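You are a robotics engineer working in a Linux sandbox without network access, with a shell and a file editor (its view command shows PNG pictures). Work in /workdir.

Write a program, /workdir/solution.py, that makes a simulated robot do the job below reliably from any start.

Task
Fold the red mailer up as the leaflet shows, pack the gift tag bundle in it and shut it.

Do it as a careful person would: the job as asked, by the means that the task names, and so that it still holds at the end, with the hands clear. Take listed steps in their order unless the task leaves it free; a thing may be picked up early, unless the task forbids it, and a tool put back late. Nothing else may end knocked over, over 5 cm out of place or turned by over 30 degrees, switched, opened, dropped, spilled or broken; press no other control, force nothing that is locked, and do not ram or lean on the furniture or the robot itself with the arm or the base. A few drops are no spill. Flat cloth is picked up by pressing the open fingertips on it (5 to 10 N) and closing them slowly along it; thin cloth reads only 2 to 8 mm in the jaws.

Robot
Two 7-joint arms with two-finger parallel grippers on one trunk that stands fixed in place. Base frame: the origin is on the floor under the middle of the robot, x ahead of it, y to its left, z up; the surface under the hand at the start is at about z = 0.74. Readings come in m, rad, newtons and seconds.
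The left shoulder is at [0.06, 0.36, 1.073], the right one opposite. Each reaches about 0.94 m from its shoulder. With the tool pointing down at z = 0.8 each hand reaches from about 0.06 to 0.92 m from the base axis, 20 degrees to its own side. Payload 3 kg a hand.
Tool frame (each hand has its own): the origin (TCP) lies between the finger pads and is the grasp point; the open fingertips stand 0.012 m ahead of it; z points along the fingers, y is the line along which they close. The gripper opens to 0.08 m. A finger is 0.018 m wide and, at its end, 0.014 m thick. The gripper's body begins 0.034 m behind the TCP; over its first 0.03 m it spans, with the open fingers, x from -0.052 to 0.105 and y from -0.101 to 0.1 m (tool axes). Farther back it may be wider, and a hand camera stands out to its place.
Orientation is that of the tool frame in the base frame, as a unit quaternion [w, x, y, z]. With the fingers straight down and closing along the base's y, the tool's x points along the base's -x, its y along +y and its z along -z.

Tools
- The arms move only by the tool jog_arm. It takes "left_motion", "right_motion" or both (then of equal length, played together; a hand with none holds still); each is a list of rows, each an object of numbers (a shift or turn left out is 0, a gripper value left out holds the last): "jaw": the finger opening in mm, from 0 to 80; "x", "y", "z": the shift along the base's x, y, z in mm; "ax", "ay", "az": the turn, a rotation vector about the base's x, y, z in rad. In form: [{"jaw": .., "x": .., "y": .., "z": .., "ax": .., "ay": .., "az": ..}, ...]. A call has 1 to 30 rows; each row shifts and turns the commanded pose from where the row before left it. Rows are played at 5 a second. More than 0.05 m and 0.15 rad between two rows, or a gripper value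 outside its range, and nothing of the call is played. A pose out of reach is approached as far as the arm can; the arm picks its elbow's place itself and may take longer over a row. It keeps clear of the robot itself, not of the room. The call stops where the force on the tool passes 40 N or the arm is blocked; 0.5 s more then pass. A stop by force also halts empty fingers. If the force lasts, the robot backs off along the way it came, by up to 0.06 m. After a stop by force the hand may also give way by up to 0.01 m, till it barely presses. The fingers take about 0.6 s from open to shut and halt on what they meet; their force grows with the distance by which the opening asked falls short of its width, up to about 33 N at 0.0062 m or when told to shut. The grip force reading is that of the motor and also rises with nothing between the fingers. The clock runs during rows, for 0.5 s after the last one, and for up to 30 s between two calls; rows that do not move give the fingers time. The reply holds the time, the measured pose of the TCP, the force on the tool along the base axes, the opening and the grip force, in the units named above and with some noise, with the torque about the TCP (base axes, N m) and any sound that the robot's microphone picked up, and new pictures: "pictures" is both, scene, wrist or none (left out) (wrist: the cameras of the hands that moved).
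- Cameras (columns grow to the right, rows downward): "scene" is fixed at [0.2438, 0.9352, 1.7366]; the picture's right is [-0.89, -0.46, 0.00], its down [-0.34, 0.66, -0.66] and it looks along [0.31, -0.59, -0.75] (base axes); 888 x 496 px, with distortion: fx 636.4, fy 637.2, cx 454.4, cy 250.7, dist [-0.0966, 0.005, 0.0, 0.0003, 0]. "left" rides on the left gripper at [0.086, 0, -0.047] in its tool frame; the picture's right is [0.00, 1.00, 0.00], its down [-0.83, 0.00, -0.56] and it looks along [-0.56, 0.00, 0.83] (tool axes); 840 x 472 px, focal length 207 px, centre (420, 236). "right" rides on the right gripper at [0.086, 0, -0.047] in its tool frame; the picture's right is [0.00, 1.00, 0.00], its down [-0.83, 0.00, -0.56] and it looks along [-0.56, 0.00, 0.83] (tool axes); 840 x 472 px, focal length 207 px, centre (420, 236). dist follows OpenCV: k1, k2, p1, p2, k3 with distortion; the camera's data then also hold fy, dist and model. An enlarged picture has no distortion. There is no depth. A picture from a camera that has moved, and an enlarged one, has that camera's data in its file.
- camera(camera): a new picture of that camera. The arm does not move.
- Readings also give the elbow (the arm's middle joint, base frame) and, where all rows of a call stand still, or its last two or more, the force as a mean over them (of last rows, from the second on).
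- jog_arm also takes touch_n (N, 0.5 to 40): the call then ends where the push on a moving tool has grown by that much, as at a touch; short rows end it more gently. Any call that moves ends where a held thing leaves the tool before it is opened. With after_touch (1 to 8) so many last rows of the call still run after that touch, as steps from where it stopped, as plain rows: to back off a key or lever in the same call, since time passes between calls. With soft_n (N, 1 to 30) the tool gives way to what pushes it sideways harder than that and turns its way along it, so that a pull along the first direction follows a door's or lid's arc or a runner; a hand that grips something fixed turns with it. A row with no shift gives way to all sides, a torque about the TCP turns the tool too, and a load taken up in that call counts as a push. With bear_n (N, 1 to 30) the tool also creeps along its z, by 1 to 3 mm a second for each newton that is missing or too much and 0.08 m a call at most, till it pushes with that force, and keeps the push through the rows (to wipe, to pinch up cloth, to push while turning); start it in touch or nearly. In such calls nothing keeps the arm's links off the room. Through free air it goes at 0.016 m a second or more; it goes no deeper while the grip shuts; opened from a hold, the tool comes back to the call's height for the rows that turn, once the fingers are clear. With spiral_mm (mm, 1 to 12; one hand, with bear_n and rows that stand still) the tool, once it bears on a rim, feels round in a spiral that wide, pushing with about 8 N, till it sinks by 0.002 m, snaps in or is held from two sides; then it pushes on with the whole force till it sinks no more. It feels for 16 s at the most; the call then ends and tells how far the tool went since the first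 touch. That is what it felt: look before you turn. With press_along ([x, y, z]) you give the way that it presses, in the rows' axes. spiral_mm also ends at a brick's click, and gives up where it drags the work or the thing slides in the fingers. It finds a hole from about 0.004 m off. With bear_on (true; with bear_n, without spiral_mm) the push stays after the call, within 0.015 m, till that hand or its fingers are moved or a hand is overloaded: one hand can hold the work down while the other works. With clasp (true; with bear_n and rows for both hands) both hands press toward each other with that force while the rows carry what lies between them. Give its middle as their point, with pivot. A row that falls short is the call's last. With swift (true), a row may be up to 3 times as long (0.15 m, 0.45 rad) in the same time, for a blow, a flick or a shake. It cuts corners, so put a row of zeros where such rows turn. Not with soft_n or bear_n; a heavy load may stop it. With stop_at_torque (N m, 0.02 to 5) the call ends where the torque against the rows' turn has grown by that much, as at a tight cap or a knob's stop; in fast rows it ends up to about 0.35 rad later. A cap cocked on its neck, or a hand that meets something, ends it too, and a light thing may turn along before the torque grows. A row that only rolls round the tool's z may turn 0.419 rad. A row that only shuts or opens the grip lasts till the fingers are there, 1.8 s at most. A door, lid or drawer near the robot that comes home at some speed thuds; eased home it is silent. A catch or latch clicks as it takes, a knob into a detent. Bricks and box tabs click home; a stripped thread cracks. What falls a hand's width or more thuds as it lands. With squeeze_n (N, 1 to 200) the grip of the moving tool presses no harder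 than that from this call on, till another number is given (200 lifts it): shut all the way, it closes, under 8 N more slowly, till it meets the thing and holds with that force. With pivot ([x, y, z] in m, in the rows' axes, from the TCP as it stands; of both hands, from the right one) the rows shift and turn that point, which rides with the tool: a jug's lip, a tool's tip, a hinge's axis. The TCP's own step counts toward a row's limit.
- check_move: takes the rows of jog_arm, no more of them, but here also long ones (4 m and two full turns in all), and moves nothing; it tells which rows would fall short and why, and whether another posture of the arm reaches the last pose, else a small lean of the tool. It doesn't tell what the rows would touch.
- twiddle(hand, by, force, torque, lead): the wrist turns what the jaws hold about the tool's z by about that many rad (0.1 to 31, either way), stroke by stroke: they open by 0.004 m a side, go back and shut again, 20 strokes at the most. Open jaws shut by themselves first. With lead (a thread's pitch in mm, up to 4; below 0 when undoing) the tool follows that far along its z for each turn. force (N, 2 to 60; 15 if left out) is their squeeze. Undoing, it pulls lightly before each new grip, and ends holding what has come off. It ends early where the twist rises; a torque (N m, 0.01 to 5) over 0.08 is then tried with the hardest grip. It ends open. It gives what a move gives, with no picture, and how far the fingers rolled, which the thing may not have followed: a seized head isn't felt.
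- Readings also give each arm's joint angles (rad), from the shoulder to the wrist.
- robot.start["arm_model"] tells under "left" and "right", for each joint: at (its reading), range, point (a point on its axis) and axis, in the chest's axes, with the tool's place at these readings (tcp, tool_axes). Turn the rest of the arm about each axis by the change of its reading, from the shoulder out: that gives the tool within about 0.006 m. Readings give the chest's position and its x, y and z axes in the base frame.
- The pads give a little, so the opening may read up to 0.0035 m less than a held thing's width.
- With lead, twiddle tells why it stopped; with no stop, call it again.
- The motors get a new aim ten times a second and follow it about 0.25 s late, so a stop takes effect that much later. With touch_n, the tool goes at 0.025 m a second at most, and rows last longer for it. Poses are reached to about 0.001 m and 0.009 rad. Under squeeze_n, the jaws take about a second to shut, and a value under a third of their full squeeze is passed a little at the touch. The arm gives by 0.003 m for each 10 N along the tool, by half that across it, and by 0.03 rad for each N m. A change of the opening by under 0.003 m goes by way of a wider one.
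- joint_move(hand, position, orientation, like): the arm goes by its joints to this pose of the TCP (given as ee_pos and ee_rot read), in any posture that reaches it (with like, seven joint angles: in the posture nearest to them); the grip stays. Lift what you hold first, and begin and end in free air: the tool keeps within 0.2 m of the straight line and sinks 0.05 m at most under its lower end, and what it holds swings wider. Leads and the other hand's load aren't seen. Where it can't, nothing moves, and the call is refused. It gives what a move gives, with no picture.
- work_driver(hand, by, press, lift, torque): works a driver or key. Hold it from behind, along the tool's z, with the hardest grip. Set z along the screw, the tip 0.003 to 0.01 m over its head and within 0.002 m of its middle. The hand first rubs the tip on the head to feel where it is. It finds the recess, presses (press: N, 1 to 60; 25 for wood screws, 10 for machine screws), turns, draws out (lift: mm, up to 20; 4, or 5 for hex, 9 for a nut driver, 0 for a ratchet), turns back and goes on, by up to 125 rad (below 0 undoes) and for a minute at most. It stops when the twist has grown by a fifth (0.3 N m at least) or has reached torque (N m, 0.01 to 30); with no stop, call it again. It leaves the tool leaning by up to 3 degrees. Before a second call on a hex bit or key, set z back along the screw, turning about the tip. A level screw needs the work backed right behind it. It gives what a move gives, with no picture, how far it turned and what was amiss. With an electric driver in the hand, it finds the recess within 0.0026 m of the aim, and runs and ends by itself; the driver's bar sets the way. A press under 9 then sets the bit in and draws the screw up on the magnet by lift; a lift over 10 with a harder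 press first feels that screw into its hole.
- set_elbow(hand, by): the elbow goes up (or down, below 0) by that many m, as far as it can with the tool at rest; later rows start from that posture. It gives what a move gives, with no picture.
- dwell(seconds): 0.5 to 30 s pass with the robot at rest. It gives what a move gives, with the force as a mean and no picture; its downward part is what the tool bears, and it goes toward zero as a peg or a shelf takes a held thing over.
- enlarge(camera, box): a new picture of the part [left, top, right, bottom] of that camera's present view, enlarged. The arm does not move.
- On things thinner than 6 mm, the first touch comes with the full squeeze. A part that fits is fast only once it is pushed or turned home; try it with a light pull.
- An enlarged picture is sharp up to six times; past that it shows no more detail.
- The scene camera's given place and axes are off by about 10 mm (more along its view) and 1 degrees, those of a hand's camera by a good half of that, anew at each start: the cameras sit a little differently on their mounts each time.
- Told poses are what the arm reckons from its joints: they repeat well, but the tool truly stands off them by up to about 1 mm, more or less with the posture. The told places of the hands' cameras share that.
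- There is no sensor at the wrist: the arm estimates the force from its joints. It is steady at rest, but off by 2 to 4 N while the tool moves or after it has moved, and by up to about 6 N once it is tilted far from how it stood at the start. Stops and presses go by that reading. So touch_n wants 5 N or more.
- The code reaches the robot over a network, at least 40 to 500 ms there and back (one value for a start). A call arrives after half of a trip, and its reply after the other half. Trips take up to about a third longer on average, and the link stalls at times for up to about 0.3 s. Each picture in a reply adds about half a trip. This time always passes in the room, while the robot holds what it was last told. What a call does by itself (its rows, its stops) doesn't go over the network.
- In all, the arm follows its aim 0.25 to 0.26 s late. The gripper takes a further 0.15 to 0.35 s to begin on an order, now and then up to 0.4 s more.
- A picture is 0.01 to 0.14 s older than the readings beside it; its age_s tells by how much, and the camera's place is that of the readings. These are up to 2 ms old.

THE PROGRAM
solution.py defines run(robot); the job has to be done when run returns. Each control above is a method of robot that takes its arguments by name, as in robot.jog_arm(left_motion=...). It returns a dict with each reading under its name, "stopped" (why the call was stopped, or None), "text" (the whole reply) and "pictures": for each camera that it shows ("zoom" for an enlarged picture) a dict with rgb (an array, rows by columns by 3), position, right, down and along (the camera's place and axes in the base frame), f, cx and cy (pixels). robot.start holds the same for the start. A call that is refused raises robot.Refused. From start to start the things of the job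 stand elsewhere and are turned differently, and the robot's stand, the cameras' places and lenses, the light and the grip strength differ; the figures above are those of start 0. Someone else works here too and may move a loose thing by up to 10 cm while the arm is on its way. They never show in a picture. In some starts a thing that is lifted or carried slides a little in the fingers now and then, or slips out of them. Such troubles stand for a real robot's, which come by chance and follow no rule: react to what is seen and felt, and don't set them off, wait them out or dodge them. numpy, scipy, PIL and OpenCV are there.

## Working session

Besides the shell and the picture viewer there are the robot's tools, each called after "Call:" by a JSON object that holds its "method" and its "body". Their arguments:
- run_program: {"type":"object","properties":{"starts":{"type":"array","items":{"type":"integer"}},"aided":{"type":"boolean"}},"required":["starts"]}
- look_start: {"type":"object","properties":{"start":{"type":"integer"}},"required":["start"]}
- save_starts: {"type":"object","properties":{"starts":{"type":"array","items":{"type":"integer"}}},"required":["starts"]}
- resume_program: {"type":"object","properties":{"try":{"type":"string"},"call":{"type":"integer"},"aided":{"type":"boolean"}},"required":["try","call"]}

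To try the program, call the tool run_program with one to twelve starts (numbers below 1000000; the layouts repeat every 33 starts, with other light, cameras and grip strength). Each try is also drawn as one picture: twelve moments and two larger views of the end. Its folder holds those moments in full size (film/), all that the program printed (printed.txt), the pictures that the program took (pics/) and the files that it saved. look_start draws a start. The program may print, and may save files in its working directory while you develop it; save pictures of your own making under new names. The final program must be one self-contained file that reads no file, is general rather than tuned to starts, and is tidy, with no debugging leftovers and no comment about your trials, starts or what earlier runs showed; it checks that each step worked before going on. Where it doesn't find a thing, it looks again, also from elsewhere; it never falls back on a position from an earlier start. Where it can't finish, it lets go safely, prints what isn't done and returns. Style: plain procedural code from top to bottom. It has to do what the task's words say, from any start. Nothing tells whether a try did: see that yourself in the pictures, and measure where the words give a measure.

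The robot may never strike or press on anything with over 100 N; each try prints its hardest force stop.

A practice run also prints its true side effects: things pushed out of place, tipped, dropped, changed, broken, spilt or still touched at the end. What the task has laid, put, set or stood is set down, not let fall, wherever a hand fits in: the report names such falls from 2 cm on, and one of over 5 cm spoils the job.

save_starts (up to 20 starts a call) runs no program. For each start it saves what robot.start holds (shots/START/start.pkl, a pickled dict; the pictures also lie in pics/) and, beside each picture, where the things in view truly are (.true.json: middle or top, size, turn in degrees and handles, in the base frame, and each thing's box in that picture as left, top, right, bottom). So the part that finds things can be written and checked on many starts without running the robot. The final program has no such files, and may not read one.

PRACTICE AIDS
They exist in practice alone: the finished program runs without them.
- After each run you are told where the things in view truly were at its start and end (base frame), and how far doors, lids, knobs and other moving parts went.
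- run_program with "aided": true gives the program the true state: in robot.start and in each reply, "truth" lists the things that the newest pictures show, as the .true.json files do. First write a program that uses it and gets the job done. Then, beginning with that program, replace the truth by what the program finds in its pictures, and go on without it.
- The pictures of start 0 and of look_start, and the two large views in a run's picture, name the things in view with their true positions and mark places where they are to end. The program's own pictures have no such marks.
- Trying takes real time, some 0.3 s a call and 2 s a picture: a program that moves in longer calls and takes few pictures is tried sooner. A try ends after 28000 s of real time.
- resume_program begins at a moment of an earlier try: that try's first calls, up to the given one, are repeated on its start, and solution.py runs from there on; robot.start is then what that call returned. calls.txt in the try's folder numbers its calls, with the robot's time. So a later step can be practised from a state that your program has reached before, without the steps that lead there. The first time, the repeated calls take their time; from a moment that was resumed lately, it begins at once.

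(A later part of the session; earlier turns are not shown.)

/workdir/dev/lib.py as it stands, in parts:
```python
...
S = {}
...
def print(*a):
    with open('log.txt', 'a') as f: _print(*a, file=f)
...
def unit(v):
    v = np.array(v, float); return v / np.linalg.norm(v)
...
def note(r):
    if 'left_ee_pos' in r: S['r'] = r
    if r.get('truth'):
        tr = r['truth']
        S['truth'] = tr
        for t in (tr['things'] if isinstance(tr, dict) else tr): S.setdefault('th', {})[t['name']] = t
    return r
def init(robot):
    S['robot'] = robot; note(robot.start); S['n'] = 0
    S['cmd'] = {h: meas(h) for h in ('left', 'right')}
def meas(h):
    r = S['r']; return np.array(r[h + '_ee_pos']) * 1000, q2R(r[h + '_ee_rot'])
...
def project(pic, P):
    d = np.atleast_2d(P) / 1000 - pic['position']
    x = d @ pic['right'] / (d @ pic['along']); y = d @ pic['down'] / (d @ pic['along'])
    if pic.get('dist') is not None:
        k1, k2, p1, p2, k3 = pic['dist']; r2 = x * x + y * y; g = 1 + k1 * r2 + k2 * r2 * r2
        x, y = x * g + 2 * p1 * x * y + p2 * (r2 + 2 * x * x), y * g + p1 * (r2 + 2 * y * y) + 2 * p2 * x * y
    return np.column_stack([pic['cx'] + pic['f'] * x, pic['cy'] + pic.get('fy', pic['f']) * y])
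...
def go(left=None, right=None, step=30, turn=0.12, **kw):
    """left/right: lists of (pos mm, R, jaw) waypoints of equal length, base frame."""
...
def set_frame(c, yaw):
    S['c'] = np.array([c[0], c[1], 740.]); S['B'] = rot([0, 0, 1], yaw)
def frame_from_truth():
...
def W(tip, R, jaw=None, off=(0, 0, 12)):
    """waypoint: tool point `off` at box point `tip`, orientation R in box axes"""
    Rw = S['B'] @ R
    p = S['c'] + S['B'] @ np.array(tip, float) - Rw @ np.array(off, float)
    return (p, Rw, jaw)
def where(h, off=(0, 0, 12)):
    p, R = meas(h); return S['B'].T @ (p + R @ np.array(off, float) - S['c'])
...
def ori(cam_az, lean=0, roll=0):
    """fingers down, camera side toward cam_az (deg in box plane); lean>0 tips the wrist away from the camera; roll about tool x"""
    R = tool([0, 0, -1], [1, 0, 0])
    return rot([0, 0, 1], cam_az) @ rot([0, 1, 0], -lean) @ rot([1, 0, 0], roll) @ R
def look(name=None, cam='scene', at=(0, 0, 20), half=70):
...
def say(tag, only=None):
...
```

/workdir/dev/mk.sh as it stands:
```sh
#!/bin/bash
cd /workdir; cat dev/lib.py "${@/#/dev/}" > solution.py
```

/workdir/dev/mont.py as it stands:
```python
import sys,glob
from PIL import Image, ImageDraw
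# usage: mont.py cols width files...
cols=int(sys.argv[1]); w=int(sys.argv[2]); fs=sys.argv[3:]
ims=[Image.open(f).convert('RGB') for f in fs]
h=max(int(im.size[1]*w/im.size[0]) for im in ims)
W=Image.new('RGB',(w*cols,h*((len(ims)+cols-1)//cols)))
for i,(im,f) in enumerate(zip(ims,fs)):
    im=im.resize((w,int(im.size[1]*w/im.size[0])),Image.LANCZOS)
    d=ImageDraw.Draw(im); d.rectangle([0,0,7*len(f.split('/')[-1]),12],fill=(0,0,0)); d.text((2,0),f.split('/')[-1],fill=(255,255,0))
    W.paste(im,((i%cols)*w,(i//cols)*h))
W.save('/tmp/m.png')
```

Call:
{"method": "resume_program", "body": {"try": "runs/005_start27", "call": 18, "aided": true}}

```text
start 27: the program ran to its end; ended at 41 s after 8 calls; force stops 0; side effects: tag mailer is still touched; tag mailer back is still touched; picture: runs/008_start27/film.png
truly, at the start (base frame, m): red mailer middle [0.623, -0.002, 0.741], turned -93.0 degrees; gift tag bundle middle [0.718, -0.264, 0.751], turned -164.0 degrees; red mailer inside top [0.627, -0.002, 0.742], turned -93.0 degrees; red mailer left front ear middle [0.552, 0.108, 0.741], turned to -0.0 degrees (shut 90.0, open 0.0); red mailer left wall top middle [0.63, 0.136, 0.741], turned to 0.0 degrees (shut 90.0, open 0.0); red mailer left inner wall middle [0.632, 0.163, 0.741], turned to 0.0 degrees (shut 90.0, open 0.0); red mailer left outer wall middle [0.629, 0.109, 0.741], turned to -0.0 degrees (shut 90.0, open 0.0); red mailer left back ear middle [0.706, 0.101, 0.741], turned to 0.0 degrees (shut 90.0, open 0.0); red mailer front wall middle [0.545, 0.002, 0.741], turned to 0.0 degrees (shut 90.0, open 0.0); red mailer right inner wall middle [0.615, -0.167, 0.741], turned to 0.0 degrees (shut 90.0, open 0.0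); red mailer right front ear middle [0.541, -0.104, 0.741], turned to -0.0 degrees (shut 90.0, open 0.0); red mailer right wall top middle [0.617, -0.14, 0.741], turned to 0.0 degrees (shut 90.0, open 0.0); red mailer back wall middle [0.702, -0.006, 0.741], turned to -0.0 degrees (shut 90.0, open 0.0); red mailer right outer wall middle [0.618, -0.113, 0.741], turned to -0.0 degrees (shut 90.0, open 0.0); red mailer left lid wing middle [0.786, 0.086, 0.741], turned to 0.0 degrees (shut 90.0, open 0.0); red mailer lid middle [0.779, -0.01, 0.741], turned to -0.0 degrees (shut 90.0, open 0.0)
truly, at the end (base frame, m): red mailer middle [0.628, -0.002, 0.741], turned -92.0 degrees; gift tag bundle middle [0.718, -0.264, 0.751], turned -164.0 degrees; red mailer inside top [0.632, -0.002, 0.742], turned -92.0 degrees; red mailer left outer wall middle [0.631, 0.109, 0.741], turned to 0.0 degrees (shut 90.0, open 0.0); red mailer front wall middle [0.549, 0.0, 0.742], turned to 2.9 degrees (shut 90.0, open 0.0); red mailer left back ear middle [0.708, 0.102, 0.741], turned to 0.0 degrees (shut 90.0, open 0.0); red mailer right front ear middle [0.547, -0.107, 0.742], turned to 0.0 degrees (shut 90.0, open 0.0); red mailer left wall top middle [0.632, 0.136, 0.741], turned to -0.0 degrees (shut 90.0, open 0.0); red mailer back wall middle [0.706, -0.005, 0.741], turned to 0.0 degrees (shut 90.0, open 0.0); red mailer left inner wall middle [0.633, 0.163, 0.741], turned to -0.0 degrees (shut 90.0, open 0.0); red mailer left front ear middle [0.554, 0.106, 0.742], turned to 0.0 degrees (shut 90.0, open 0.0); red mailer right outer wall middle [0.624, -0.113, 0.741], turned to 0.0 degrees (shut 90.0, open 0.0); red mailer left lid wing middle [0.788, 0.089, 0.741], turned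 to 0.0 degrees (shut 90.0, open 0.0); red mailer right wall top middle [0.623, -0.141, 0.741], turned to 0.0 degrees (shut 90.0, open 0.0); red mailer lid middle [0.783, -0.007, 0.741], turned to -0.0 degrees (shut 90.0, open 0.0); red mailer right inner wall middle [0.623, -0.167, 0.741], turned to 0.0 degrees (shut 90.0, open 0.0)
truly, parts that move: red mailer left front ear turns from 90 (shut) to 0 (open) degrees: -0 at the start, -0 to -0 on the way, 0 at the end; red mailer left wall top turns from 90 (shut) to 0 (open) degrees: 0 at the start, 0 to 0 on the way, -0 at the end; red mailer left inner wall turns from 90 (shut) to 0 (open) degrees: 0 at the start, 0 to 0 on the way, -0 at the end; red mailer left outer wall turns from 90 (shut) to 0 (open) degrees: -0 at the start, -0 to -0 on the way, 0 at the end; red mailer left back ear turns from 90 (shut) to 0 (open) degrees: 0 at the start, 0 to 0 on the way, 0 at the end; red mailer front wall turns from 90 (shut) to 0 (open) degrees: 0 at the start, 0 to 11.5 on the way, 2.9 at the end; red mailer right inner wall turns from 90 (shut) to 0 (open) degrees: 0 at the start, 0 to 0 on the way, 0 at the end; red mailer right front ear turns from 90 (shut) to 0 (open) degrees: -0 at the start, -0 to -0 on the way, 0 at the end
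```

```bash
cd /workdir; d=$(ls -d runs/* | tail -1); cat $d/log.txt | cut -c1-200
```

```text
frame [623.6  -2.  740. ] -93.06
frame [623.6  -2.  740. ] -93.06
x2 push t=32 L [-62.9 21.1 6.5] [-1.7 -6.3 14.8] R [50.7 -110.6 0.4] [1.3 -1.9 -0.4] |  [-0.1 1.4 1.0] y-93 t0
x2 up t=33 L [-62.9 21.3 6.5] [-1.6 -5.5 15.6] R [50.2 -107.7 13.2] [-0.5 -0.5 -0.9] |  [-0.1 1.4 1.0] y-93 t0
real 11.27565312385559
frame [625.2  -2.2 740. ] -92.67
x4 push t=37 L [-63.1 21.4 6.3] [-1.2 -1.5 15.2] R [50.1 -110.1 0.5] [1.7 -5.9 1.0] |  [-0.3 1.8 1.0] y-92 t0
x4 up t=39 L [-63.1 21.7 6.3] [-0.3 -1.5 14.8] R [50.4 -108.3 11.0] [2.3 -5.4 -1.9] | fwa=12 [-0.3 1.8 1.0] y-92 t0
x4 30 t=40 L [-63.0 21.8 6.3] [-0.3 -1.4 15.1] R [49.6 -101.5 23.4] [-0.4 0.4 0.3] | fwa=3 [-0.3 2.8 1.0] y-92 t0
```

```bash
cd /workdir; cat >> dev/lib.py <<'E'
def ang(n): return [t['now'] for t in S['truth'] if t['name'] == 'red mailer ' + n][0]
def raw(h, rows, **kw):
    """rows: box-frame shifts"""
    out = []
    for d in rows:
        w = S['B'] @ np.array(d, float); out.append(dict(x=float(w[0]), y=float(w[1]), z=float(w[2])))
    if 'press_along' in kw: kw['press_along'] = [float(x) for x in S['B'] @ unit(kw['press_along'])]
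    r = note(S['robot'].jog_arm(**{h + '_motion': out}, **kw))
    if r['stopped']: print('STOPPED', r['stopped'])
    S['cmd'][h] = (meas(h)[0], S['cmd'][h][1])
    return r
E
cat > dev/e5.py <<'E'
def run(robot):
    init(robot); frame_from_truth()
    RL = ori(-90, 35); RR = ori(-90, 0); o=(-9,0,12)
    go(left=[W([0,35,60],RL,60,o)], right=[W([0,-115,60],RR,30,o)], step=45, turn=0.15)
    go(left=[W([0,35,12],RL,60,o),W([0,35,5],RL,60,o),W([0,35,3],RL,60,o)], right=[W([0,-110,12],RR,30,o),W([0,-108,5],RR,30,o),W([0,-107,2],RR,30,o)])
    raw('left',[(0,0,0)]*5,bear_n=20,bear_on=True,press_along=[0,0,-1]); say('hold')
    go(right=[W([0,-106,1],RR,30,o),W([0,-105,0.6],RR,30,o),W([0,-104,0.6],RR,30,o)]); say('near')
    look('hold'); 
    raw('right',[(0,0,0)]*4+[(0,0,1.5)]*12,bear_n=7,press_along=[0,1,0]); say('lift')
    look('lift')
    def push_to(a, h):
        # fingertip edge at height h against the wall's outer face
        t=np.radians(a); return [0,-53.5-(h-0.8)/np.tan(t)-0.8/np.sin(t),h]
    p=where('right',o)
    go(right=[W(p+[0,-10,0],RR,30,o)]); say('released')
    a0=ang('front wall')
    if a0<2: return
    h=max(0.8,49.5*np.sin(np.radians(a0))-5)
    v=-53.5-49.5*np.cos(np.radians(a0))
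    go(right=[W([0,v-6,h+3],RR,30,o),W([0,v-3,h],RR,30,o),W([0,v-1,h],RR,30,o)]); say('near2')
    raw('right',[(0,0,0)]*3+[(0,0,2)]*10,bear_n=5,press_along=[0,1,0]); say('lift2')
    p=where('right',o)
    go(right=[W(p+[0,-15,0],RR,30,o)]); say('released')
    for a in (60,90,105,120):
        go(right=[W(push_to(a,25),RR,30,o)],step=5); say('push%d'%a)
        p=where('right',o)
        go(right=[W(p+[0,-25,0],RR,30,o)],step=10); say('released')
    look('end')
    robot.dwell(seconds=5); note(robot.dwell(seconds=0.5)); say('later')
E
dev/mk.sh e5.py
```

```text
(no output)
```

Call:
{"method": "run_program", "body": {"starts": [15], "aided": true}}

```text
start 15: the program ran to its end; ended at 13 s after 8 calls; force stops 0; side effects: tag mailer is still touched; picture: runs/009_start15/film.png
truly, at the start (base frame, m): red mailer middle [0.595, 0.052, 0.741], turned -17.0 degrees; gift tag bundle middle [0.664, -0.204, 0.751], turned 82.0 degrees; red mailer inside top [0.596, 0.056, 0.742], turned -17.0 degrees; red mailer lid middle [0.64, 0.201, 0.741], turned to -0.0 degrees (shut 90.0, open 0.0); red mailer back wall middle [0.618, 0.127, 0.741], turned to -0.0 degrees (shut 90.0, open 0.0); red mailer left lid wing middle [0.549, 0.231, 0.741], turned to 0.0 degrees (shut 90.0, open 0.0); red mailer left back ear middle [0.515, 0.156, 0.741], turned to 0.0 degrees (shut 90.0, open 0.0); red mailer tuck flap middle [0.662, 0.272, 0.741], turned to -0.0 degrees (shut 90.0, open 0.0); red mailer right lid wing middle [0.733, 0.175, 0.741], turned to 0.0 degrees (shut 90.0, open 0.0); red mailer right back ear middle [0.719, 0.094, 0.741], turned to 0.0 degrees (shut 90.0, open 0.0); red mailer left outer wall middle [0.489, 0.084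, 0.741], turned to -0.0 degrees (shut 90.0, open 0.0); red mailer left wall top middle [0.463, 0.092, 0.741], turned to 0.0 degrees (shut 90.0, open 0.0); red mailer left inner wall middle [0.437, 0.1, 0.741], turned to 0.0 degrees (shut 90.0, open 0.0); red mailer right outer wall middle [0.701, 0.02, 0.741], turned to -0.0 degrees (shut 90.0, open 0.0); red mailer front wall middle [0.572, -0.023, 0.741], turned to 0.0 degrees (shut 90.0, open 0.0); red mailer right wall top middle [0.727, 0.012, 0.741], turned to 0.0 degrees (shut 90.0, open 0.0)
truly, at the end (base frame, m): red mailer middle [0.596, 0.052, 0.741], turned -17.0 degrees; gift tag bundle middle [0.664, -0.204, 0.751], turned 82.0 degrees; red mailer inside top [0.597, 0.056, 0.742], turned -17.0 degrees; red mailer back wall middle [0.619, 0.127, 0.741], turned to 0.0 degrees (shut 90.0, open 0.0); red mailer front wall middle [0.573, -0.023, 0.741], turned to -0.0 degrees (shut 90.0, open 0.0); red mailer left back ear middle [0.516, 0.157, 0.741], turned to 0.0 degrees (shut 90.0, open 0.0); red mailer left front ear middle [0.471, 0.01, 0.741], turned to 0.0 degrees (shut 90.0, open 0.0); red mailer right back ear middle [0.72, 0.094, 0.741], turned to 0.0 degrees (shut 90.0, open 0.0); red mailer left outer wall middle [0.49, 0.085, 0.741], turned to 0.0 degrees (shut 90.0, open 0.0); red mailer right outer wall middle [0.702, 0.02, 0.741], turned to 0.0 degrees (shut 90.0, open 0.0); red mailer right front ear middle [0.675, -0.053, 0.741], turned to 0.0 degrees (shut 90.0, open 0.0); red mailer lid middle [0.641, 0.201, 0.741], turned to -0.0 degrees (shut 90.0, open 0.0); red mailer left wall top middle [0.464, 0.093, 0.741], turned to -0.0 degrees (shut 90.0, open 0.0); red mailer right wall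 top middle [0.728, 0.012, 0.741], turned to -0.0 degrees (shut 90.0, open 0.0); red mailer left lid wing middle [0.55, 0.231, 0.741], turned to -0.0 degrees (shut 90.0, open 0.0); red mailer right lid wing middle [0.734, 0.175, 0.741], turned to -0.0 degrees (shut 90.0, open 0.0)
truly, parts that move: red mailer lid turns from 90 (shut) to 0 (open) degrees: -0 at the start, -0 to -0 on the way, -0 at the end; red mailer back wall turns from 90 (shut) to 0 (open) degrees: -0 at the start, -0 to -0 on the way, 0 at the end; red mailer left lid wing turns from 90 (shut) to 0 (open) degrees: 0 at the start, 0 to 0 on the way, -0 at the end; red mailer left back ear turns from 90 (shut) to 0 (open) degrees: 0 at the start, 0 to 0 on the way, 0 at the end; red mailer tuck flap turns from 90 (shut) to 0 (open) degrees: -0 at the start, -0 to -0 on the way, -0 at the end; red mailer right lid wing turns from 90 (shut) to 0 (open) degrees: 0 at the start, 0 to 0 on the way, -0 at the end; red mailer right back ear turns from 90 (shut) to 0 (open) degrees: 0 at the start, 0 to 0 on the way, 0 at the end; red mailer left outer wall turns from 90 (shut) to 0 (open) degrees: -0 at the start, -0 to -0 on the way, 0 at the end
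```

```bash
cd /workdir; d=$(ls -d runs/* | tail -1); cat $d/log.txt | cut -c1-200;  python3 dev/mont.py 2 700 $d/0*.png
```

```text
frame [595.  52. 740.] -17.08
hold t=6 L [-0.3 27.3 6.8] [-7.1 1.7 19.8] R [-0.1 -116.3 2.7] [0.9 -1.1 0.5] |  [0.0 0.0 1.0] y-17 t0
near t=7 L [-0.3 27.3 6.8] [-6.4 1.5 19.9] R [-0.3 -113.1 1.1] [1.1 0.4 -0.3] |  [0.0 0.0 1.0] y-17 t0
lift t=11 L [0.3 28.1 6.7] [-4.7 1.7 19.3] R [-0.3 -105.5 19.2] [0.9 -0.1 -1.0] |  [1.0 0.3 1.0] y-17 t0
released t=13 L [0.3 28.1 6.7] [-4.8 1.9 19.3] R [-0.8 -115.7 19.0] [0.6 -1.2 -1.8] |  [1.0 0.3 1.0] y-17 t0
```

```bash
cd /workdir; cat runs/009_start15/calls.txt; cat > dev/e6.py <<'E'
def run(robot):
    init(robot); frame_from_truth()
    RR = ori(-90, 0); o=(-9,0,12)
    go(right=[W([0,-106,1],RR,30,o),W([0,-105.5,0.3],RR,30,o),W([0,-105,-0.3],RR,30,o),W([0,-105,-0.6],RR,30,o)]); say('near')
    go(right=[W([0,-104,-0.5],RR,30,o),W([0,-103,-0.5],RR,30,o),W([0,-102,-0.5],RR,30,o),W([0,-101,-0.5],RR,30,o)]); say('push')
    go(right=[W([0,-100,-0.5],RR,30,o)]); say('push')
    for z,v in ((1.5,-100),(4,-99.7),(8,-99),(12,-98),(16,-96.7),(20,-95),(25,-92.5)):
        go(right=[W([0,v,z],RR,30,o)],step=2); say('z%.1f'%z)
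    def push_to(a, h):
        t=np.radians(a); return [0,-53.5-(h-0.8)/np.tan(t)-0.8/np.sin(t),h]
    p=where('right',o)
    go(right=[W(p+[0,-15,0],RR,30,o)]); say('released')
    a0=ang('front wall')
    if a0<4: return
    h=max(0.8,49.5*np.sin(np.radians(a0))-5)
    v=-53.5-49.5*np.cos(np.radians(a0))
    go(right=[W([0,v-6,h+3],RR,30,o),W([0,v-3,h],RR,30,o),W([0,v-1,h],RR,30,o)]); say('near2')
    go(right=[W([0,-53.5-47.5*np.cos(t),47.5*np.sin(t)-5],RR,30,o) for t in np.radians(np.linspace(a0,50,10))]); say('lift2')
    p=where('right',o)
    go(right=[W(p+[0,-15,0],RR,30,o)]); say('released')
    for a in (70,90,105,120):
        go(right=[W(push_to(a,28),RR,30,o)],step=5); say('push%d'%a)
        p=where('right',o)
        go(right=[W(p+[0,-25,0],RR,30,o)],step=10); say('released')
    look('end')
    note(robot.dwell(seconds=4)); say('later')
E
dev/mk.sh e6.py
```

```text
1 2.7 s jog_arm
2 4.2 s jog_arm
3 5.8 s jog_arm
4 7.1 s jog_arm
5 7.2 s enlarge
6 11.4 s jog_arm
7 11.6 s enlarge
8 12.8 s jog_arm
```

Call:
{"method": "resume_program", "body": {"try": "runs/009_start15", "call": 3, "aided": true}}

```text
start 15: the program ran to its end; ended at 43 s after 25 calls; force stops 1, the hardest at 40 N; side effects: tag mailer is still touched; picture: runs/010_start15/film.png
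truly, at the start (base frame, m): red mailer middle [0.595, 0.052, 0.741], turned -17.0 degrees; gift tag bundle middle [0.664, -0.204, 0.751], turned 82.0 degrees; red mailer inside top [0.596, 0.056, 0.742], turned -17.0 degrees; red mailer lid middle [0.64, 0.201, 0.741], turned to -0.0 degrees (shut 90.0, open 0.0); red mailer back wall middle [0.618, 0.127, 0.741], turned to -0.0 degrees (shut 90.0, open 0.0); red mailer left lid wing middle [0.549, 0.231, 0.741], turned to 0.0 degrees (shut 90.0, open 0.0); red mailer left back ear middle [0.515, 0.156, 0.741], turned to 0.0 degrees (shut 90.0, open 0.0); red mailer tuck flap middle [0.662, 0.272, 0.741], turned to -0.0 degrees (shut 90.0, open 0.0); red mailer right lid wing middle [0.733, 0.175, 0.741], turned to 0.0 degrees (shut 90.0, open 0.0); red mailer right back ear middle [0.719, 0.094, 0.741], turned to 0.0 degrees (shut 90.0, open 0.0); red mailer left outer wall middle [0.489, 0.084, 0.741], turned to -0.0 degrees (shut 90.0, open 0.0); red mailer left wall top middle [0.463, 0.092, 0.741], turned to 0.0 degrees (shut 90.0, open 0.0); red mailer left inner wall middle [0.437, 0.1, 0.741], turned to 0.0 degrees (shut 90.0, open 0.0); red mailer right outer wall middle [0.701, 0.02, 0.741], turned to -0.0 degrees (shut 90.0, open 0.0); red mailer front wall middle [0.572, -0.023, 0.741], turned to 0.0 degrees (shut 90.0, open 0.0); red mailer right wall top middle [0.727, 0.012, 0.741], turned to 0.0 degrees (shut 90.0, open 0.0)
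truly, at the end (base frame, m): red mailer middle [0.598, 0.054, 0.741], turned -17.0 degrees; gift tag bundle middle [0.664, -0.204, 0.751], turned 82.0 degrees; red mailer inside top [0.599, 0.058, 0.742], turned -17.0 degrees; red mailer front wall middle [0.575, -0.019, 0.749], turned to 19.7 degrees (shut 90.0, open 0.0); red mailer back wall middle [0.62, 0.129, 0.741], turned to 0.0 degrees (shut 90.0, open 0.0); red mailer left front ear middle [0.474, 0.013, 0.749], turned to 0.0 degrees (shut 90.0, open 0.0); red mailer right front ear middle [0.678, -0.049, 0.749], turned to 0.0 degrees (shut 90.0, open 0.0); red mailer right back ear middle [0.722, 0.097, 0.741], turned to 0.0 degrees (shut 90.0, open 0.0); red mailer left back ear middle [0.518, 0.158, 0.741], turned to 0.0 degrees (shut 90.0, open 0.0); red mailer right outer wall middle [0.704, 0.022, 0.741], turned to 0.0 degrees (shut 90.0, open 0.0); red mailer left outer wall middle [0.491, 0.086, 0.741], turned to 0.3 degrees (shut 90.0, open 0.0); red mailer lid middle [0.643, 0.203, 0.741], turned to -0.0 degrees (shut 90.0, open 0.0); red mailer right wall top middle [0.73, 0.014, 0.741], turned to -0.0 degrees (shut 90.0, open 0.0); red mailer left wall top middle [0.465, 0.094, 0.741], turned to -0.0 degrees (shut 90.0, open 0.0); red mailer right lid wing middle [0.735, 0.178, 0.741], turned to 0.0 degrees (shut 90.0, open 0.0); red mailer left lid wing middle [0.551, 0.233, 0.741], turned to 0.0 degrees (shut 90.0, open 0.0)
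truly, parts that move: red mailer lid turns from 90 (shut) to 0 (open) degrees: -0 at the start, -0.1 to -0 on the way, -0 at the end; red mailer back wall turns from 90 (shut) to 0 (open) degrees: -0 at the start, -0 to 0.1 on the way, 0 at the end; red mailer left lid wing turns from 90 (shut) to 0 (open) degrees: 0 at the start, 0 to 0 on the way, 0 at the end; red mailer left back ear turns from 90 (shut) to 0 (open) degrees: 0 at the start, 0 to 0 on the way, 0 at the end; red mailer tuck flap turns from 90 (shut) to 0 (open) degrees: -0 at the start, -0 to -0 on the way, -0 at the end; red mailer right lid wing turns from 90 (shut) to 0 (open) degrees: 0 at the start, 0 to 0 on the way, 0 at the end; red mailer right back ear turns from 90 (shut) to 0 (open) degrees: 0 at the start, 0 to 0 on the way, 0 at the end; red mailer left outer wall turns from 90 (shut) to 0 (open) degrees: -0 at the start, -0 to 0.3 on the way, 0.3 at the end
```

```bash
cd /workdir; d=$(ls -d runs/* | tail -1); cat $d/log.txt | cut -c1-200
```

```text
frame [595.2  52.  740. ] -16.94
near t=7 L [-0.3 27.5 6.8] [-6.4 1.7 19.8] R [0.2 -112.9 0.2] [0.7 -1.3 0.8] |  [-0.2 -0.1 1.0] y-17 t0
push t=9 L [-0.1 27.7 6.8] [-5.8 1.7 19.2] R [0.5 -112.2 0.4] [-0.3 -8.2 2.9] |  [-0.2 -0.1 1.0] y-17 t0
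push t=10 L [0.3 28.0 6.9] [-3.9 1.7 19.0] R [1.0 -111.5 0.2] [-1.3 -10.0 3.6] |  [0.8 0.2 1.0] y-17 t0
z1.5 t=10 L [0.4 28.2 6.8] [-2.8 1.1 18.9] R [0.8 -111.3 0.2] [1.7 -7.7 -1.4] |  [0.8 0.2 1.0] y-17 t0
z4.0 t=12 L [0.4 28.4 6.8] [-2.3 0.9 18.9] R [0.8 -111.2 2.1] [2.3 -7.6 -1.8] | fwa=2 [0.5 1.2 1.0] y-17 t0
z8.0 t=13 L [0.4 28.5 6.8] [-2.6 1.1 19.0] R [1.0 -110.9 5.8] [1.1 -8.0 -2.3] | fwa=6 [0.5 1.2 1.0] y-17 t0
z12.0 t=14 L [0.6 28.8 6.6] [-5.2 3.0 21.6] R [0.7 -109.8 10.0] [2.8 -8.6 -1.9] | fwa=11 [0.5 1.2 1.0] y-17 t0
z16.0 t=15 L [0.8 29.0 6.6] [-4.0 3.2 20.8] R [0.8 -109.2 13.7] [0.3 -10.3 -0.5] | fwa=15 [1.4 1.5 1.0] y-17 t0
z20.0 t=16 L [0.7 29.1 6.6] [-3.7 3.1 21.0] R [0.8 -107.6 17.8] [0.8 -10.4 0.2] | fwa=20 [1.4 1.5 1.0] y-17 t0
z25.0 t=18 L [0.8 29.1 6.6] [-3.5 3.5 20.9] R [0.9 -105.1 24.1] [0.1 -11.7 2.0] | fwa=28 [1.4 1.5 1.0] y-17 t0
released t=19 L [0.9 29.1 6.6] [-3.3 3.4 18.6] R [1.0 -119.8 24.0] [-0.1 0.3 0.3] | fwa=7 [1.4 1.5 1.0] y-17 t0
near2 t=20 L [0.9 29.1 6.6] [-4.0 2.8 20.5] R [-0.3 -111.1 0.2] [0.2 -0.4 0.0] | fwa=7 [1.4 1.5 1.0] y-17 t0
lift2 t=23 L [1.0 29.2 6.6] [-4.1 3.1 20.0] R [0.7 -95.0 31.6] [1.2 -8.5 3.4] | fwa=48 [1.4 1.5 1.0] y-17 t0
released t=24 L [1.0 29.2 6.6] [-4.3 3.1 20.7] R [0.6 -109.2 31.4] [1.3 -0.5 -0.5] | fwa=20 [1.4 1.5 1.0] y-17 t0
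push70 t=26 L [1.2 29.0 6.8] [-4.5 3.7 20.7] R [0.3 -73.1 27.8] [0.9 -0.9 -0.8] | fwa=20 [1.4 1.5 1.0] y-17 t0
released t=27 L [1.2 29.0 6.8] [-4.8 3.9 20.8] R [0.6 -97.8 28.0] [0.4 0.2 0.8] | fwa=20 [1.4 1.5 1.0] y-17 t0
push90 t=29 L [1.3 29.1 6.9] [-4.4 4.5 20.9] R [-0.0 -63.5 27.3] [-1.6 -7.6 1.1] | fwa=20 [1.4 1.5 1.0] y-17 t0
released t=30 L [1.3 29.0 6.9] [-1.9 2.7 19.0] R [0.4 -87.4 27.3] [1.0 -1.0 0.2] | fwa=20 [1.4 1.5 1.0] y-17 t0
STOPPED stopped in row 7 (left hand): the force on the tool passed its limit at 40 N (the readings are from after the stop); the commanded pose is now the measured one
push105 t=33 L [1.7 28.9 7.3] [-2.7 1.9 4.7] R [0.8 -62.8 26.6] [1.2 -0.9 -0.1] | fwa=20 [2.1 2.7 1.0] y-17 t0
released t=34 L [1.4 29.3 7.3] [-0.4 1.3 0.5] R [0.4 -87.4 26.8] [1.2 -0.4 -0.5] | fwa=20 [2.1 2.7 1.0] y-17 t0
push120 t=36 L [2.5 36.6 7.5] [-0.6 14.1 0.0] R [1.4 -51.8 27.1] [0.0 -13.5 0.6] | fwa=20 [1.8 3.7 1.0] y-17 t0
released t=38 L [1.5 29.7 7.4] [1.2 4.1 1.7] R [1.1 -76.8 26.9] [0.9 -0.1 -0.9] | fwa=20 [2.1 2.7 1.0] y-17 t0
later t=43 L [1.5 29.7 7.3] [1.6 4.0 1.9] R [0.9 -76.7 26.8] [1.1 0.3 -1.9] | fwa=20 [2.1 2.7 1.0] y-17 t0
```

```bash
cd /workdir; cat > /tmp/h.py <<'E'
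import pickle,numpy as np,cv2
outs=[]
for k,(ax,off) in [(0,(0,0)),(1,(1,0))]:
    z,(p,R)=pickle.load(open(f'runs/004_start27/hand{k}.pkl','rb'))
    s=4
    A,Z=np.meshgrid(np.arange(-115,115,1/s),np.arange(25,-125,-1/s))
    T=np.zeros(A.shape+(3,));T[...,ax]=A;T[...,2]=Z
    P=(p+T@R.T)/1000-z['position']
    d=P@z['along']
    im=cv2.remap(z['rgb'],(z['cx']+z['f']*(P@z['right'])/d-.5).astype('f4'),(z['cy']+z['f']*(P@z['down'])/d-.5).astype('f4'),cv2.INTER_CUBIC)
    for a in range(-110,111,10):
        x=int((a+115)*s); cv2.line(im,(x,0),(x,im.shape[0]),(0,160,255) if a%50 else (255,0,0),1); cv2.putText(im,str(a),(x+1,10),0,0.35,(0,0,0),1)
    for a in range(-120,21,10):
        y=int((25-a)*s); cv2.line(im,(0,y),(im.shape[1],y),(0,160,255) if a%50 else (255,0,0),1); cv2.putText(im,str(a),(1,y-1),0,0.35,(0,0,0),1)
    outs.append(im); print(R.T@(z['position']*1000-p))
cv2.imwrite('/tmp/m.png',np.hstack(outs)[...,::-1])
E
python3 /tmp/h.py
```

```text
[  0.65599934 327.999344   -15.7       ]
[-328.07680726    1.06389915  -15.36673869]
```

View /tmp/m.png

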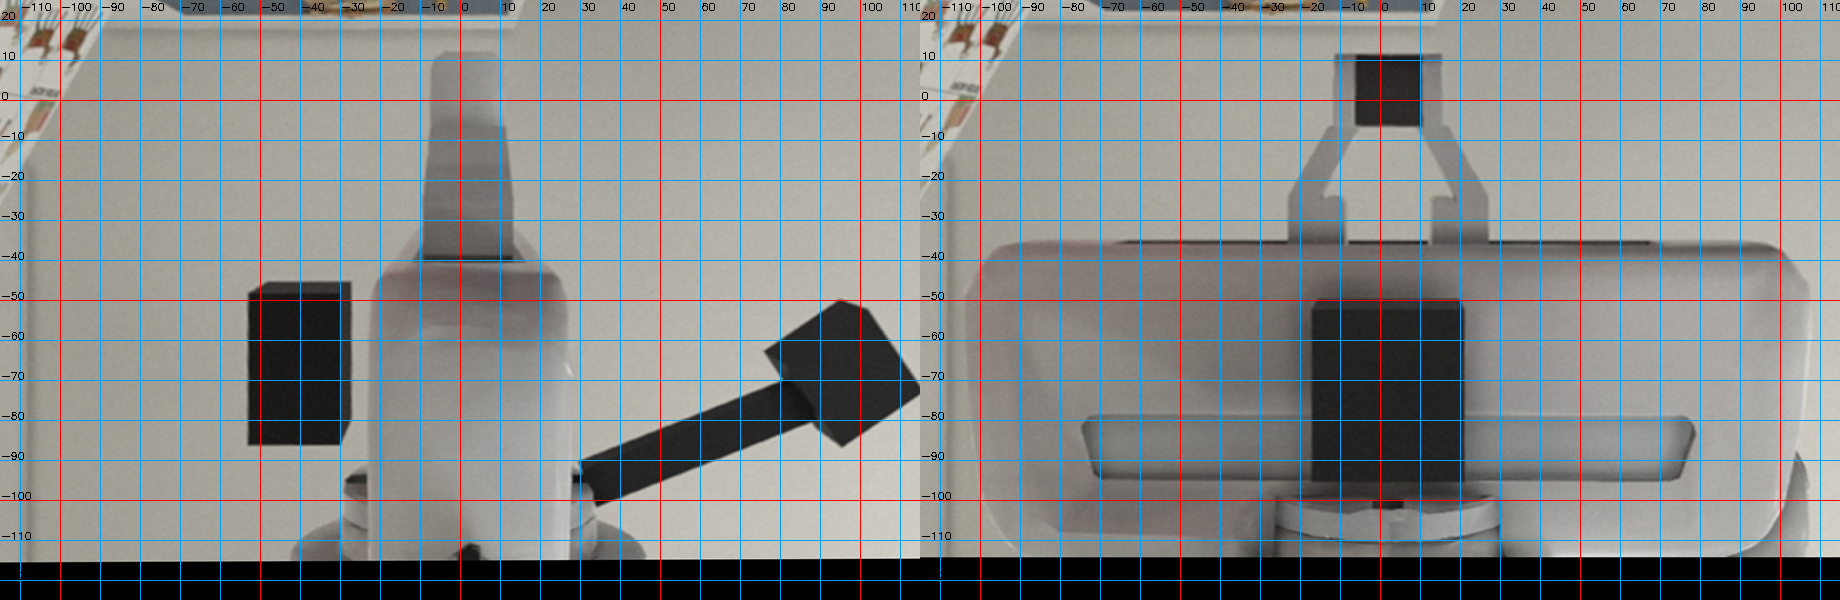

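```bash
cd /workdir; cat > dev/kin.py <<'E'
import numpy as np, pickle
from scipy.spatial.transform import Rotation as Rot
from scipy.optimize import least_squares
from scipy.spatial import cKDTree, ConvexHull
AM = pickle.load(open('/workdir/shots/0/start.pkl','rb'))['arm_model']
CH = np.array([0,0,1073.])
def rod(a,t):
    K=np.array([[0,-a[2],a[1]],[a[2],0,-a[0]],[-a[1],a[0],0]]); return np.eye(3)+np.sin(t)*K+(1-np.cos(t))*K@K
def fk(h,q,full=False):
    m=AM[h]; R=np.eye(3); t=np.zeros(3); pts=[]; axs=[]
    for i in range(7):
        a=np.array(m['axis'][i]); a/=np.linalg.norm(a); p=np.array(m['point'][i])*1000
        pts.append(R@p+t+CH); axs.append(R@a)
        Ri=rod(a,q[i]-m['at'][i]); t=t+R@(p-Ri@p); R=R@Ri
    P=R@(np.array(m['tcp'])*1000)+t+CH; Rt=R@np.array(m['tool_axes']).T
    return (P,Rt,np.array(pts),np.array(axs)) if full else (P,Rt)
LO=np.array(AM['left']['range'])[:,0]; HI=np.array(AM['left']['range'])[:,1]
def ik(h,p,R,q0=None,w3=1.0):
    """damped IK keeping j3 small; limits ignored, margin reported"""
    q=np.array([0.3,0.4,0.1,2.0,0,0.7,0.]) if q0 is None else np.array(q0,float)
    for it in range(100):
        P,Rt,pts,axs=fk(h,q,True)
        e=np.r_[(p-P)/300,Rot.from_matrix(R@Rt.T).as_rotvec()]
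        J=np.vstack([np.cross(axs,P-pts).T/300,axs.T])
        Jp=J.T@np.linalg.inv(J@J.T+1e-4*np.eye(6))
        g=np.zeros(7); g[2]=-(q[2]-0.1)*0.5*w3
        g+=-2*np.clip(q-(HI-0.25),0,None)+2*np.clip(LO+0.25-q,0,None)
        dq=Jp@e+(np.eye(7)-np.linalg.pinv(J)@J)@g*0.5
        n=np.abs(dq).max(); q=q+dq*min(1,0.3/max(n,1e-9))
        if n<1e-4: break
    P,Rt=fk(h,q); err=np.linalg.norm(p-P)
    if q0 is None:
        if q[6]>HI[6]+0.28: q[6]-=2*np.pi
        if q[6]<LO[6]-0.28: q[6]+=2*np.pi
    return q,err,min((q-LO).min(),(HI-q).min())
def boxpts(x,y,z): return np.array([[a,b,c] for a in x for b in y for c in z],float)
def hand_parts(jaw):
    j=jaw/2; P={}
    for s,n in ((1,'f+'),(-1,'f-')):
        P[n]=np.vstack([boxpts((-9,9),(s*j,s*(j+13.5)),(12,)),boxpts((-10.5,10.5),(s*j,s*(j+25.5)),(-24,-35))])
    P['body']=np.vstack([boxpts((-17,17),(-98,98),(-34.5,)),boxpts((-20,20),(-104,104),(-46,-110)),boxpts((-32,32),(-32,32),(-100,))])
    P['block']=boxpts((-53,-28),(-18,18),(-44,-87))
    P['cam']=np.array([[x,y,z] for x,z in ((74,-62),(94,-47),(114,-72),(94,-88)) for y in (-16,16)],float)
    P['stalk']=np.array([[x,y,z] for x,z in ((28,-90),(32,-102),(80,-69),(86,-81)) for y in (-7,7)],float)
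    a=np.linspace(0,2*np.pi,12,endpoint=False)
    P['l7']=np.array([[46*np.cos(t),46*np.sin(t),z] for t in a for z in (-108,-160)])
    P['grip']=boxpts((-25,25),(-100,100),(-108,-135))
    P['l6']=np.array([[54*np.cos(t),54*np.sin(t),z] for t in a for z in (-155,-265)])
    return P
def hand_world(p,R,jaw): return {k:v@R.T+p for k,v in hand_parts(jaw).items()}
def gjk(A,B):
    """distance between convex point sets (0 when they overlap), Gilbert's iteration with simplex QP"""
    from scipy.optimize import nnls
    D=(A[:,None,:]-B[None,:,:]).reshape(-1,3)
    M=np.vstack([D.T,np.full(len(D),1e4)]); x,_=nnls(M,np.array([0,0,0,1e4]),maxiter=2000)
    return np.linalg.norm(D.T@x/x.sum())
def clearance(PA,PB,skip=()):
    best=(1e9,None)
    c=[]
    for a,A in PA.items():
        for b,B in PB.items():
            if (a,b) in skip or a in skip or b in skip: continue
            gap=np.linalg.norm(np.maximum(0,np.maximum(A.min(0)-B.max(0),B.min(0)-A.max(0))))
            c.append((gap,a,b))
    for gap,a,b in sorted(c):
        if gap>=best[0]: break
        d=gjk(PA[a],PB[b])
        if d<best[0]: best=(d,(a,b))
    return best
if __name__=='__main__':
    print(fk('left',[0.264,0.799,0.159,1.798,0.829,0.532,1.162]))
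    P,R=fk('left',[0.264,0.799,0.159,1.798,0.829,0.532,1.162]); print(ik('left',P,R))
    P,R=fk('right',[0.415,0.569,0.162,2.232,-0.251,0.358,0.841]); print(P,ik('right',P,R))
E
python3 dev/kin.py; sed -n 10,18p runs/010_start15/calls.txt
cat > dev/e7.py <<'E'
def run(robot):
    init(robot); frame_from_truth()
    o=(-9,0,12); RL=ori(-90,45)
    go(left=[W([0,35,10],ori(-90,35),60,o),W([-30,42,10],RL,60,o),W([-30,42,5],RL,60,o),W([-30,42,3],RL,60,o)])
    raw('left',[(0,0,0)]*4,bear_n=15,bear_on=True,press_along=[0,0,-1]); say('hold')
    e=(9,0,12)
    go(right=[W([35,-150,80],ori(-90,0),0,e),W([35,-150,80],ori(180,0),0,e),W([35,-150,80],ori(135,20),0,e),W([35,-125,50],ori(90,35),0,e)],turn=0.15)
    print(S['r']['right_joint angles'])
    RR=ori(90,35)
    go(right=[W([35,-110,18],RR,0,e),W([35,-105,12],RR,0,e),W([35,-95,12],RR,0,e)],step=15); say('under')
    def on(a,r=38):
        t=np.radians(a); return W([35,-53.5-r*np.cos(t)-0.8*np.sin(t),max(12,0.8+r*np.sin(t)-0.8*np.cos(t))],RR,0,e)
    last=20
    for a in (60,90,110,130,150):
        go(right=[on(b) for b in np.arange(last,a+1,10)],step=10); say('push%d'%a)
        last=max(20,a-60)
        go(right=[on(b) for b in np.arange(a-10,last-1,-10)],step=10); say('released')
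    note(robot.dwell(seconds=5)); say('later')
    look('end')
E
dev/mk.sh e7.py
```

```text
(array([647.4518782 ,  66.40048206, 756.15829714]), array([[-4.63362896e-02, -9.98580622e-01, -2.62622545e-02],
       [-8.64100221e-01,  5.32588283e-02, -5.00494871e-01],
       [ 5.01183177e-01, -4.97932863e-04, -8.65341544e-01]]))
(array([0.31655714, 0.79538286, 0.10110491, 1.79160416, 0.88609571,
       0.55729067, 1.13278622]), np.float64(2.6388997619431963e-06), np.float64(0.9324971431414943))
[497.15962782 -55.57820491 756.35804713] (array([ 0.49032418,  0.56291253,  0.09850786,  2.23569649, -0.15392101,
        0.35010293,  0.77188054]), np.float64(8.297758956653288e-07), np.float64(0.8011735142727612))
10 14.0 s jog_arm
11 15.2 s jog_arm
12 16.5 s jog_arm
13 17.8 s jog_arm
14 18.8 s jog_arm
15 20.0 s jog_arm
16 22.7 s jog_arm
17 23.7 s jog_arm
18 25.9 s jog_arm
```

```bash
cd /workdir; cat > /tmp/c.py <<'E'
import sys; sys.path.insert(0,'dev')
exec(open('dev/lib.py').read()); print=_print
from kin import *
set_frame((597,53),-17)
e=(9,0,12);o=(-9,0,12)
L=W([-30,42,2],ori(-90,45),60,o); print(ik('left',L[0],L[1]))
for w in [W([35,-150,80],ori(135,20),0,e),W([35,-110,18],ori(90,35),0,e),W([35,-21,20],ori(90,35),0,e),W([35,-21,20],ori(105,35),0,e)]:
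    print(ik('right',w[0],w[1]), clearance(hand_world(*L),hand_world(*w)))
E
python3 /tmp/c.py
```

```text
(array([0.2 , 0.72, 0.1 , 1.95, 1.07, 0.85, 0.66]), np.float64(2.143337523664256e-06), np.float64(1.0047985390655387))
(array([0.28, 0.52, 0.1 , 2.02, 0.47, 0.7 , 1.07]), np.float64(1.6346658579412407e-06), np.float64(1.0065738057670572)) (np.float64(112.66695781106702), ('cam', 'cam'))
(array([0.39, 0.67, 0.1 , 2.02, 1.52, 0.37, 0.89]), np.float64(2.0476346609249808e-06), np.float64(0.9471286678721512)) (np.float64(91.02564176134445), ('cam', 'cam'))
(array([0.5 , 0.78, 0.1 , 1.82, 1.37, 0.32, 1.15]), np.float64(2.665044090546919e-06), np.float64(0.8974351631191855)) (np.float64(32.99999999999991), ('cam', 'cam'))
(array([0.45, 0.8 , 0.1 , 1.78, 1.13, 0.49, 1.12]), np.float64(2.692267488500785e-06), np.float64(0.9308109041763343)) (np.float64(23.954474831543354), ('cam', 'cam'))
```

Call:
{"method": "resume_program", "body": {"try": "runs/010_start15", "call": 17, "aided": true}}

```text
start 15: the program ran to its end; ended at 61 s after 17 calls; force stops 0; side effects: tag mailer is still touched; tag mailer front is still touched; picture: runs/011_start15/film.png
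truly, at the start (base frame, m): red mailer middle [0.595, 0.052, 0.741], turned -17.0 degrees; gift tag bundle middle [0.664, -0.204, 0.751], turned 82.0 degrees; red mailer inside top [0.596, 0.056, 0.742], turned -17.0 degrees; red mailer lid middle [0.64, 0.201, 0.741], turned to -0.0 degrees (shut 90.0, open 0.0); red mailer back wall middle [0.618, 0.127, 0.741], turned to -0.0 degrees (shut 90.0, open 0.0); red mailer left lid wing middle [0.549, 0.231, 0.741], turned to 0.0 degrees (shut 90.0, open 0.0); red mailer left back ear middle [0.515, 0.156, 0.741], turned to 0.0 degrees (shut 90.0, open 0.0); red mailer tuck flap middle [0.662, 0.272, 0.741], turned to -0.0 degrees (shut 90.0, open 0.0); red mailer right lid wing middle [0.733, 0.175, 0.741], turned to 0.0 degrees (shut 90.0, open 0.0); red mailer right back ear middle [0.719, 0.094, 0.741], turned to 0.0 degrees (shut 90.0, open 0.0); red mailer left outer wall middle [0.489, 0.084, 0.741], turned to -0.0 degrees (shut 90.0, open 0.0); red mailer left wall top middle [0.463, 0.092, 0.741], turned to 0.0 degrees (shut 90.0, open 0.0); red mailer left inner wall middle [0.437, 0.1, 0.741], turned to 0.0 degrees (shut 90.0, open 0.0); red mailer right outer wall middle [0.701, 0.02, 0.741], turned to -0.0 degrees (shut 90.0, open 0.0); red mailer front wall middle [0.572, -0.023, 0.741], turned to 0.0 degrees (shut 90.0, open 0.0); red mailer right wall top middle [0.727, 0.012, 0.741], turned to 0.0 degrees (shut 90.0, open 0.0)
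truly, at the end (base frame, m): red mailer middle [0.589, 0.058, 0.741], turned -17.0 degrees; gift tag bundle middle [0.664, -0.204, 0.751], turned 82.0 degrees; red mailer inside top [0.59, 0.062, 0.742], turned -17.0 degrees; red mailer back wall middle [0.612, 0.133, 0.741], turned to 0.1 degrees (shut 90.0, open 0.0); red mailer front wall middle [0.573, 0.006, 0.766], turned to 86.8 degrees (shut 90.0, open 0.0); red mailer right front ear middle [0.675, -0.026, 0.764], turned to -0.5 degrees (shut 90.0, open 0.0); red mailer left back ear middle [0.51, 0.163, 0.741], turned to 0.0 degrees (shut 90.0, open 0.0); red mailer left outer wall middle [0.483, 0.09, 0.741], turned to 0.0 degrees (shut 90.0, open 0.0); red mailer right outer wall middle [0.695, 0.026, 0.741], turned to 0.1 degrees (shut 90.0, open 0.0); red mailer lid middle [0.635, 0.207, 0.741], turned to -0.0 degrees (shut 90.0, open 0.0); red mailer left wall top middle [0.457, 0.098, 0.741], turned to -0.0 degrees (shut 90.0, open 0.0); red mailer right wall top middle [0.721, 0.018, 0.741], turned to -0.0 degrees (shut 90.0, open 0.0); red mailer left front ear middle [0.471, 0.036, 0.764], turned to -0.5 degrees (shut 90.0, open 0.0); red mailer right back ear middle [0.713, 0.101, 0.741], turned to 0.0 degrees (shut 90.0, open 0.0); red mailer left lid wing middle [0.543, 0.237, 0.741], turned to 0.0 degrees (shut 90.0, open 0.0); red mailer right inner wall middle [0.747, 0.01, 0.741], turned to -0.0 degrees (shut 90.0, open 0.0)
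truly, parts that move: red mailer lid turns from 90 (shut) to 0 (open) degrees: -0 at the start, -0.1 to -0 on the way, -0 at the end; red mailer back wall turns from 90 (shut) to 0 (open) degrees: -0 at the start, -0 to 0.2 on the way, 0.1 at the end; red mailer left lid wing turns from 90 (shut) to 0 (open) degrees: 0 at the start, 0 to 0 on the way, 0 at the end; red mailer left back ear turns from 90 (shut) to 0 (open) degrees: 0 at the start, 0 to 0 on the way, 0 at the end; red mailer tuck flap turns from 90 (shut) to 0 (open) degrees: -0 at the start, -0 to -0 on the way, -0 at the end; red mailer right lid wing turns from 90 (shut) to 0 (open) degrees: 0 at the start, 0 to 0 on the way, -0 at the end; red mailer right back ear turns from 90 (shut) to 0 (open) degrees: 0 at the start, 0 to 0 on the way, 0 at the end; red mailer left outer wall turns from 90 (shut) to 0 (open) degrees: -0 at the start, -0 to 0.2 on the way, 0 at the end
```

```bash
cd /workdir; d=$(ls -d runs/* | tail -1); cat $d/log.txt | cut -c1-200; cp $d/01_end.png /tmp/m.png
```

```text
frame [596.8  53.  740. ] -16.94
hold t=27 L [-29.7 33.1 8.1] [2.0 -1.2 15.5] R [-0.6 -110.7 31.1] [0.7 -0.5 0.0] | fwa=20 [-8.6 1.6 1.0] y-17 t0
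[0.175, 0.59, 0.309, 2.101, 1.37, 0.288, 0.972]
under t=34 L [-29.9 33.3 8.0] [2.4 0.0 13.4] R [34.4 -101.9 6.5] [-1.1 -1.4 -1.1] | fwa=20 [-8.6 1.6 1.0] y-17 t0
push60 t=36 L [-29.8 33.6 8.1] [3.3 -0.3 15.5] R [34.3 -80.9 26.9] [-0.5 -4.0 -3.1] | fwa=56 [-8.9 2.5 1.0] y-17 t0
released t=38 L [-29.9 33.6 8.0] [2.7 0.6 15.9] R [34.2 -96.3 7.6] [0.0 -1.8 -2.2] | fwa=27 [-8.9 2.5 1.0] y-17 t0
push90 t=40 L [-30.0 33.8 8.0] [2.9 0.5 15.9] R [34.3 -62.0 33.6] [0.2 -4.0 -1.5] | fwa=86 [-8.9 2.5 1.0] y-17 t0
released t=42 L [-30.0 33.8 8.0] [2.5 1.1 16.0] R [34.4 -93.9 13.9] [0.3 0.2 -1.4] | fwa=41 [-8.9 2.5 1.0] y-17 t0
push110 t=44 L [-30.0 33.8 8.1] [1.2 1.2 14.0] R [34.6 -48.4 31.6] [1.5 -4.6 1.3] | fwa=107 [-8.9 2.5 1.0] y-17 t0
released t=46 L [-30.0 33.8 8.0] [1.6 1.7 13.1] R [34.2 -85.4 24.3] [-0.0 -1.3 -2.1] | fwa=53 [-8.9 2.5 1.0] y-17 t0
push130 t=48 L [-30.0 33.8 8.0] [1.0 1.8 14.5] R [34.3 -37.1 25.5] [0.5 -2.4 1.1] | fwa=128 [-8.9 2.5 1.0] y-17 t0
released t=50 L [-30.0 33.8 8.0] [1.1 1.8 14.4] R [34.4 -74.1 30.7] [-0.1 0.6 -1.9] | fwa=67 [-8.9 2.5 1.0] y-17 t0
push150 t=53 L [-30.0 33.8 8.1] [1.7 1.9 12.7] R [34.9 -29.2 17.8] [-2.4 -9.4 6.1] | fwa=145 lfe=-10 rfe=-10 [-8.9 2.5 1.0] y-17 t0
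released t=54 L [-30.0 33.8 8.0] [-0.7 1.5 16.0] R [34.4 -61.3 33.2] [-0.1 -1.3 -1.8] | fwa=87 [-8.9 2.5 1.0] y-17 t0
later t=60 L [-30.0 33.8 8.0] [0.1 1.1 15.6] R [34.6 -61.4 32.9] [-1.2 -2.3 -2.6] | fwa=87 [-8.9 2.5 1.0] y-17 t0
```

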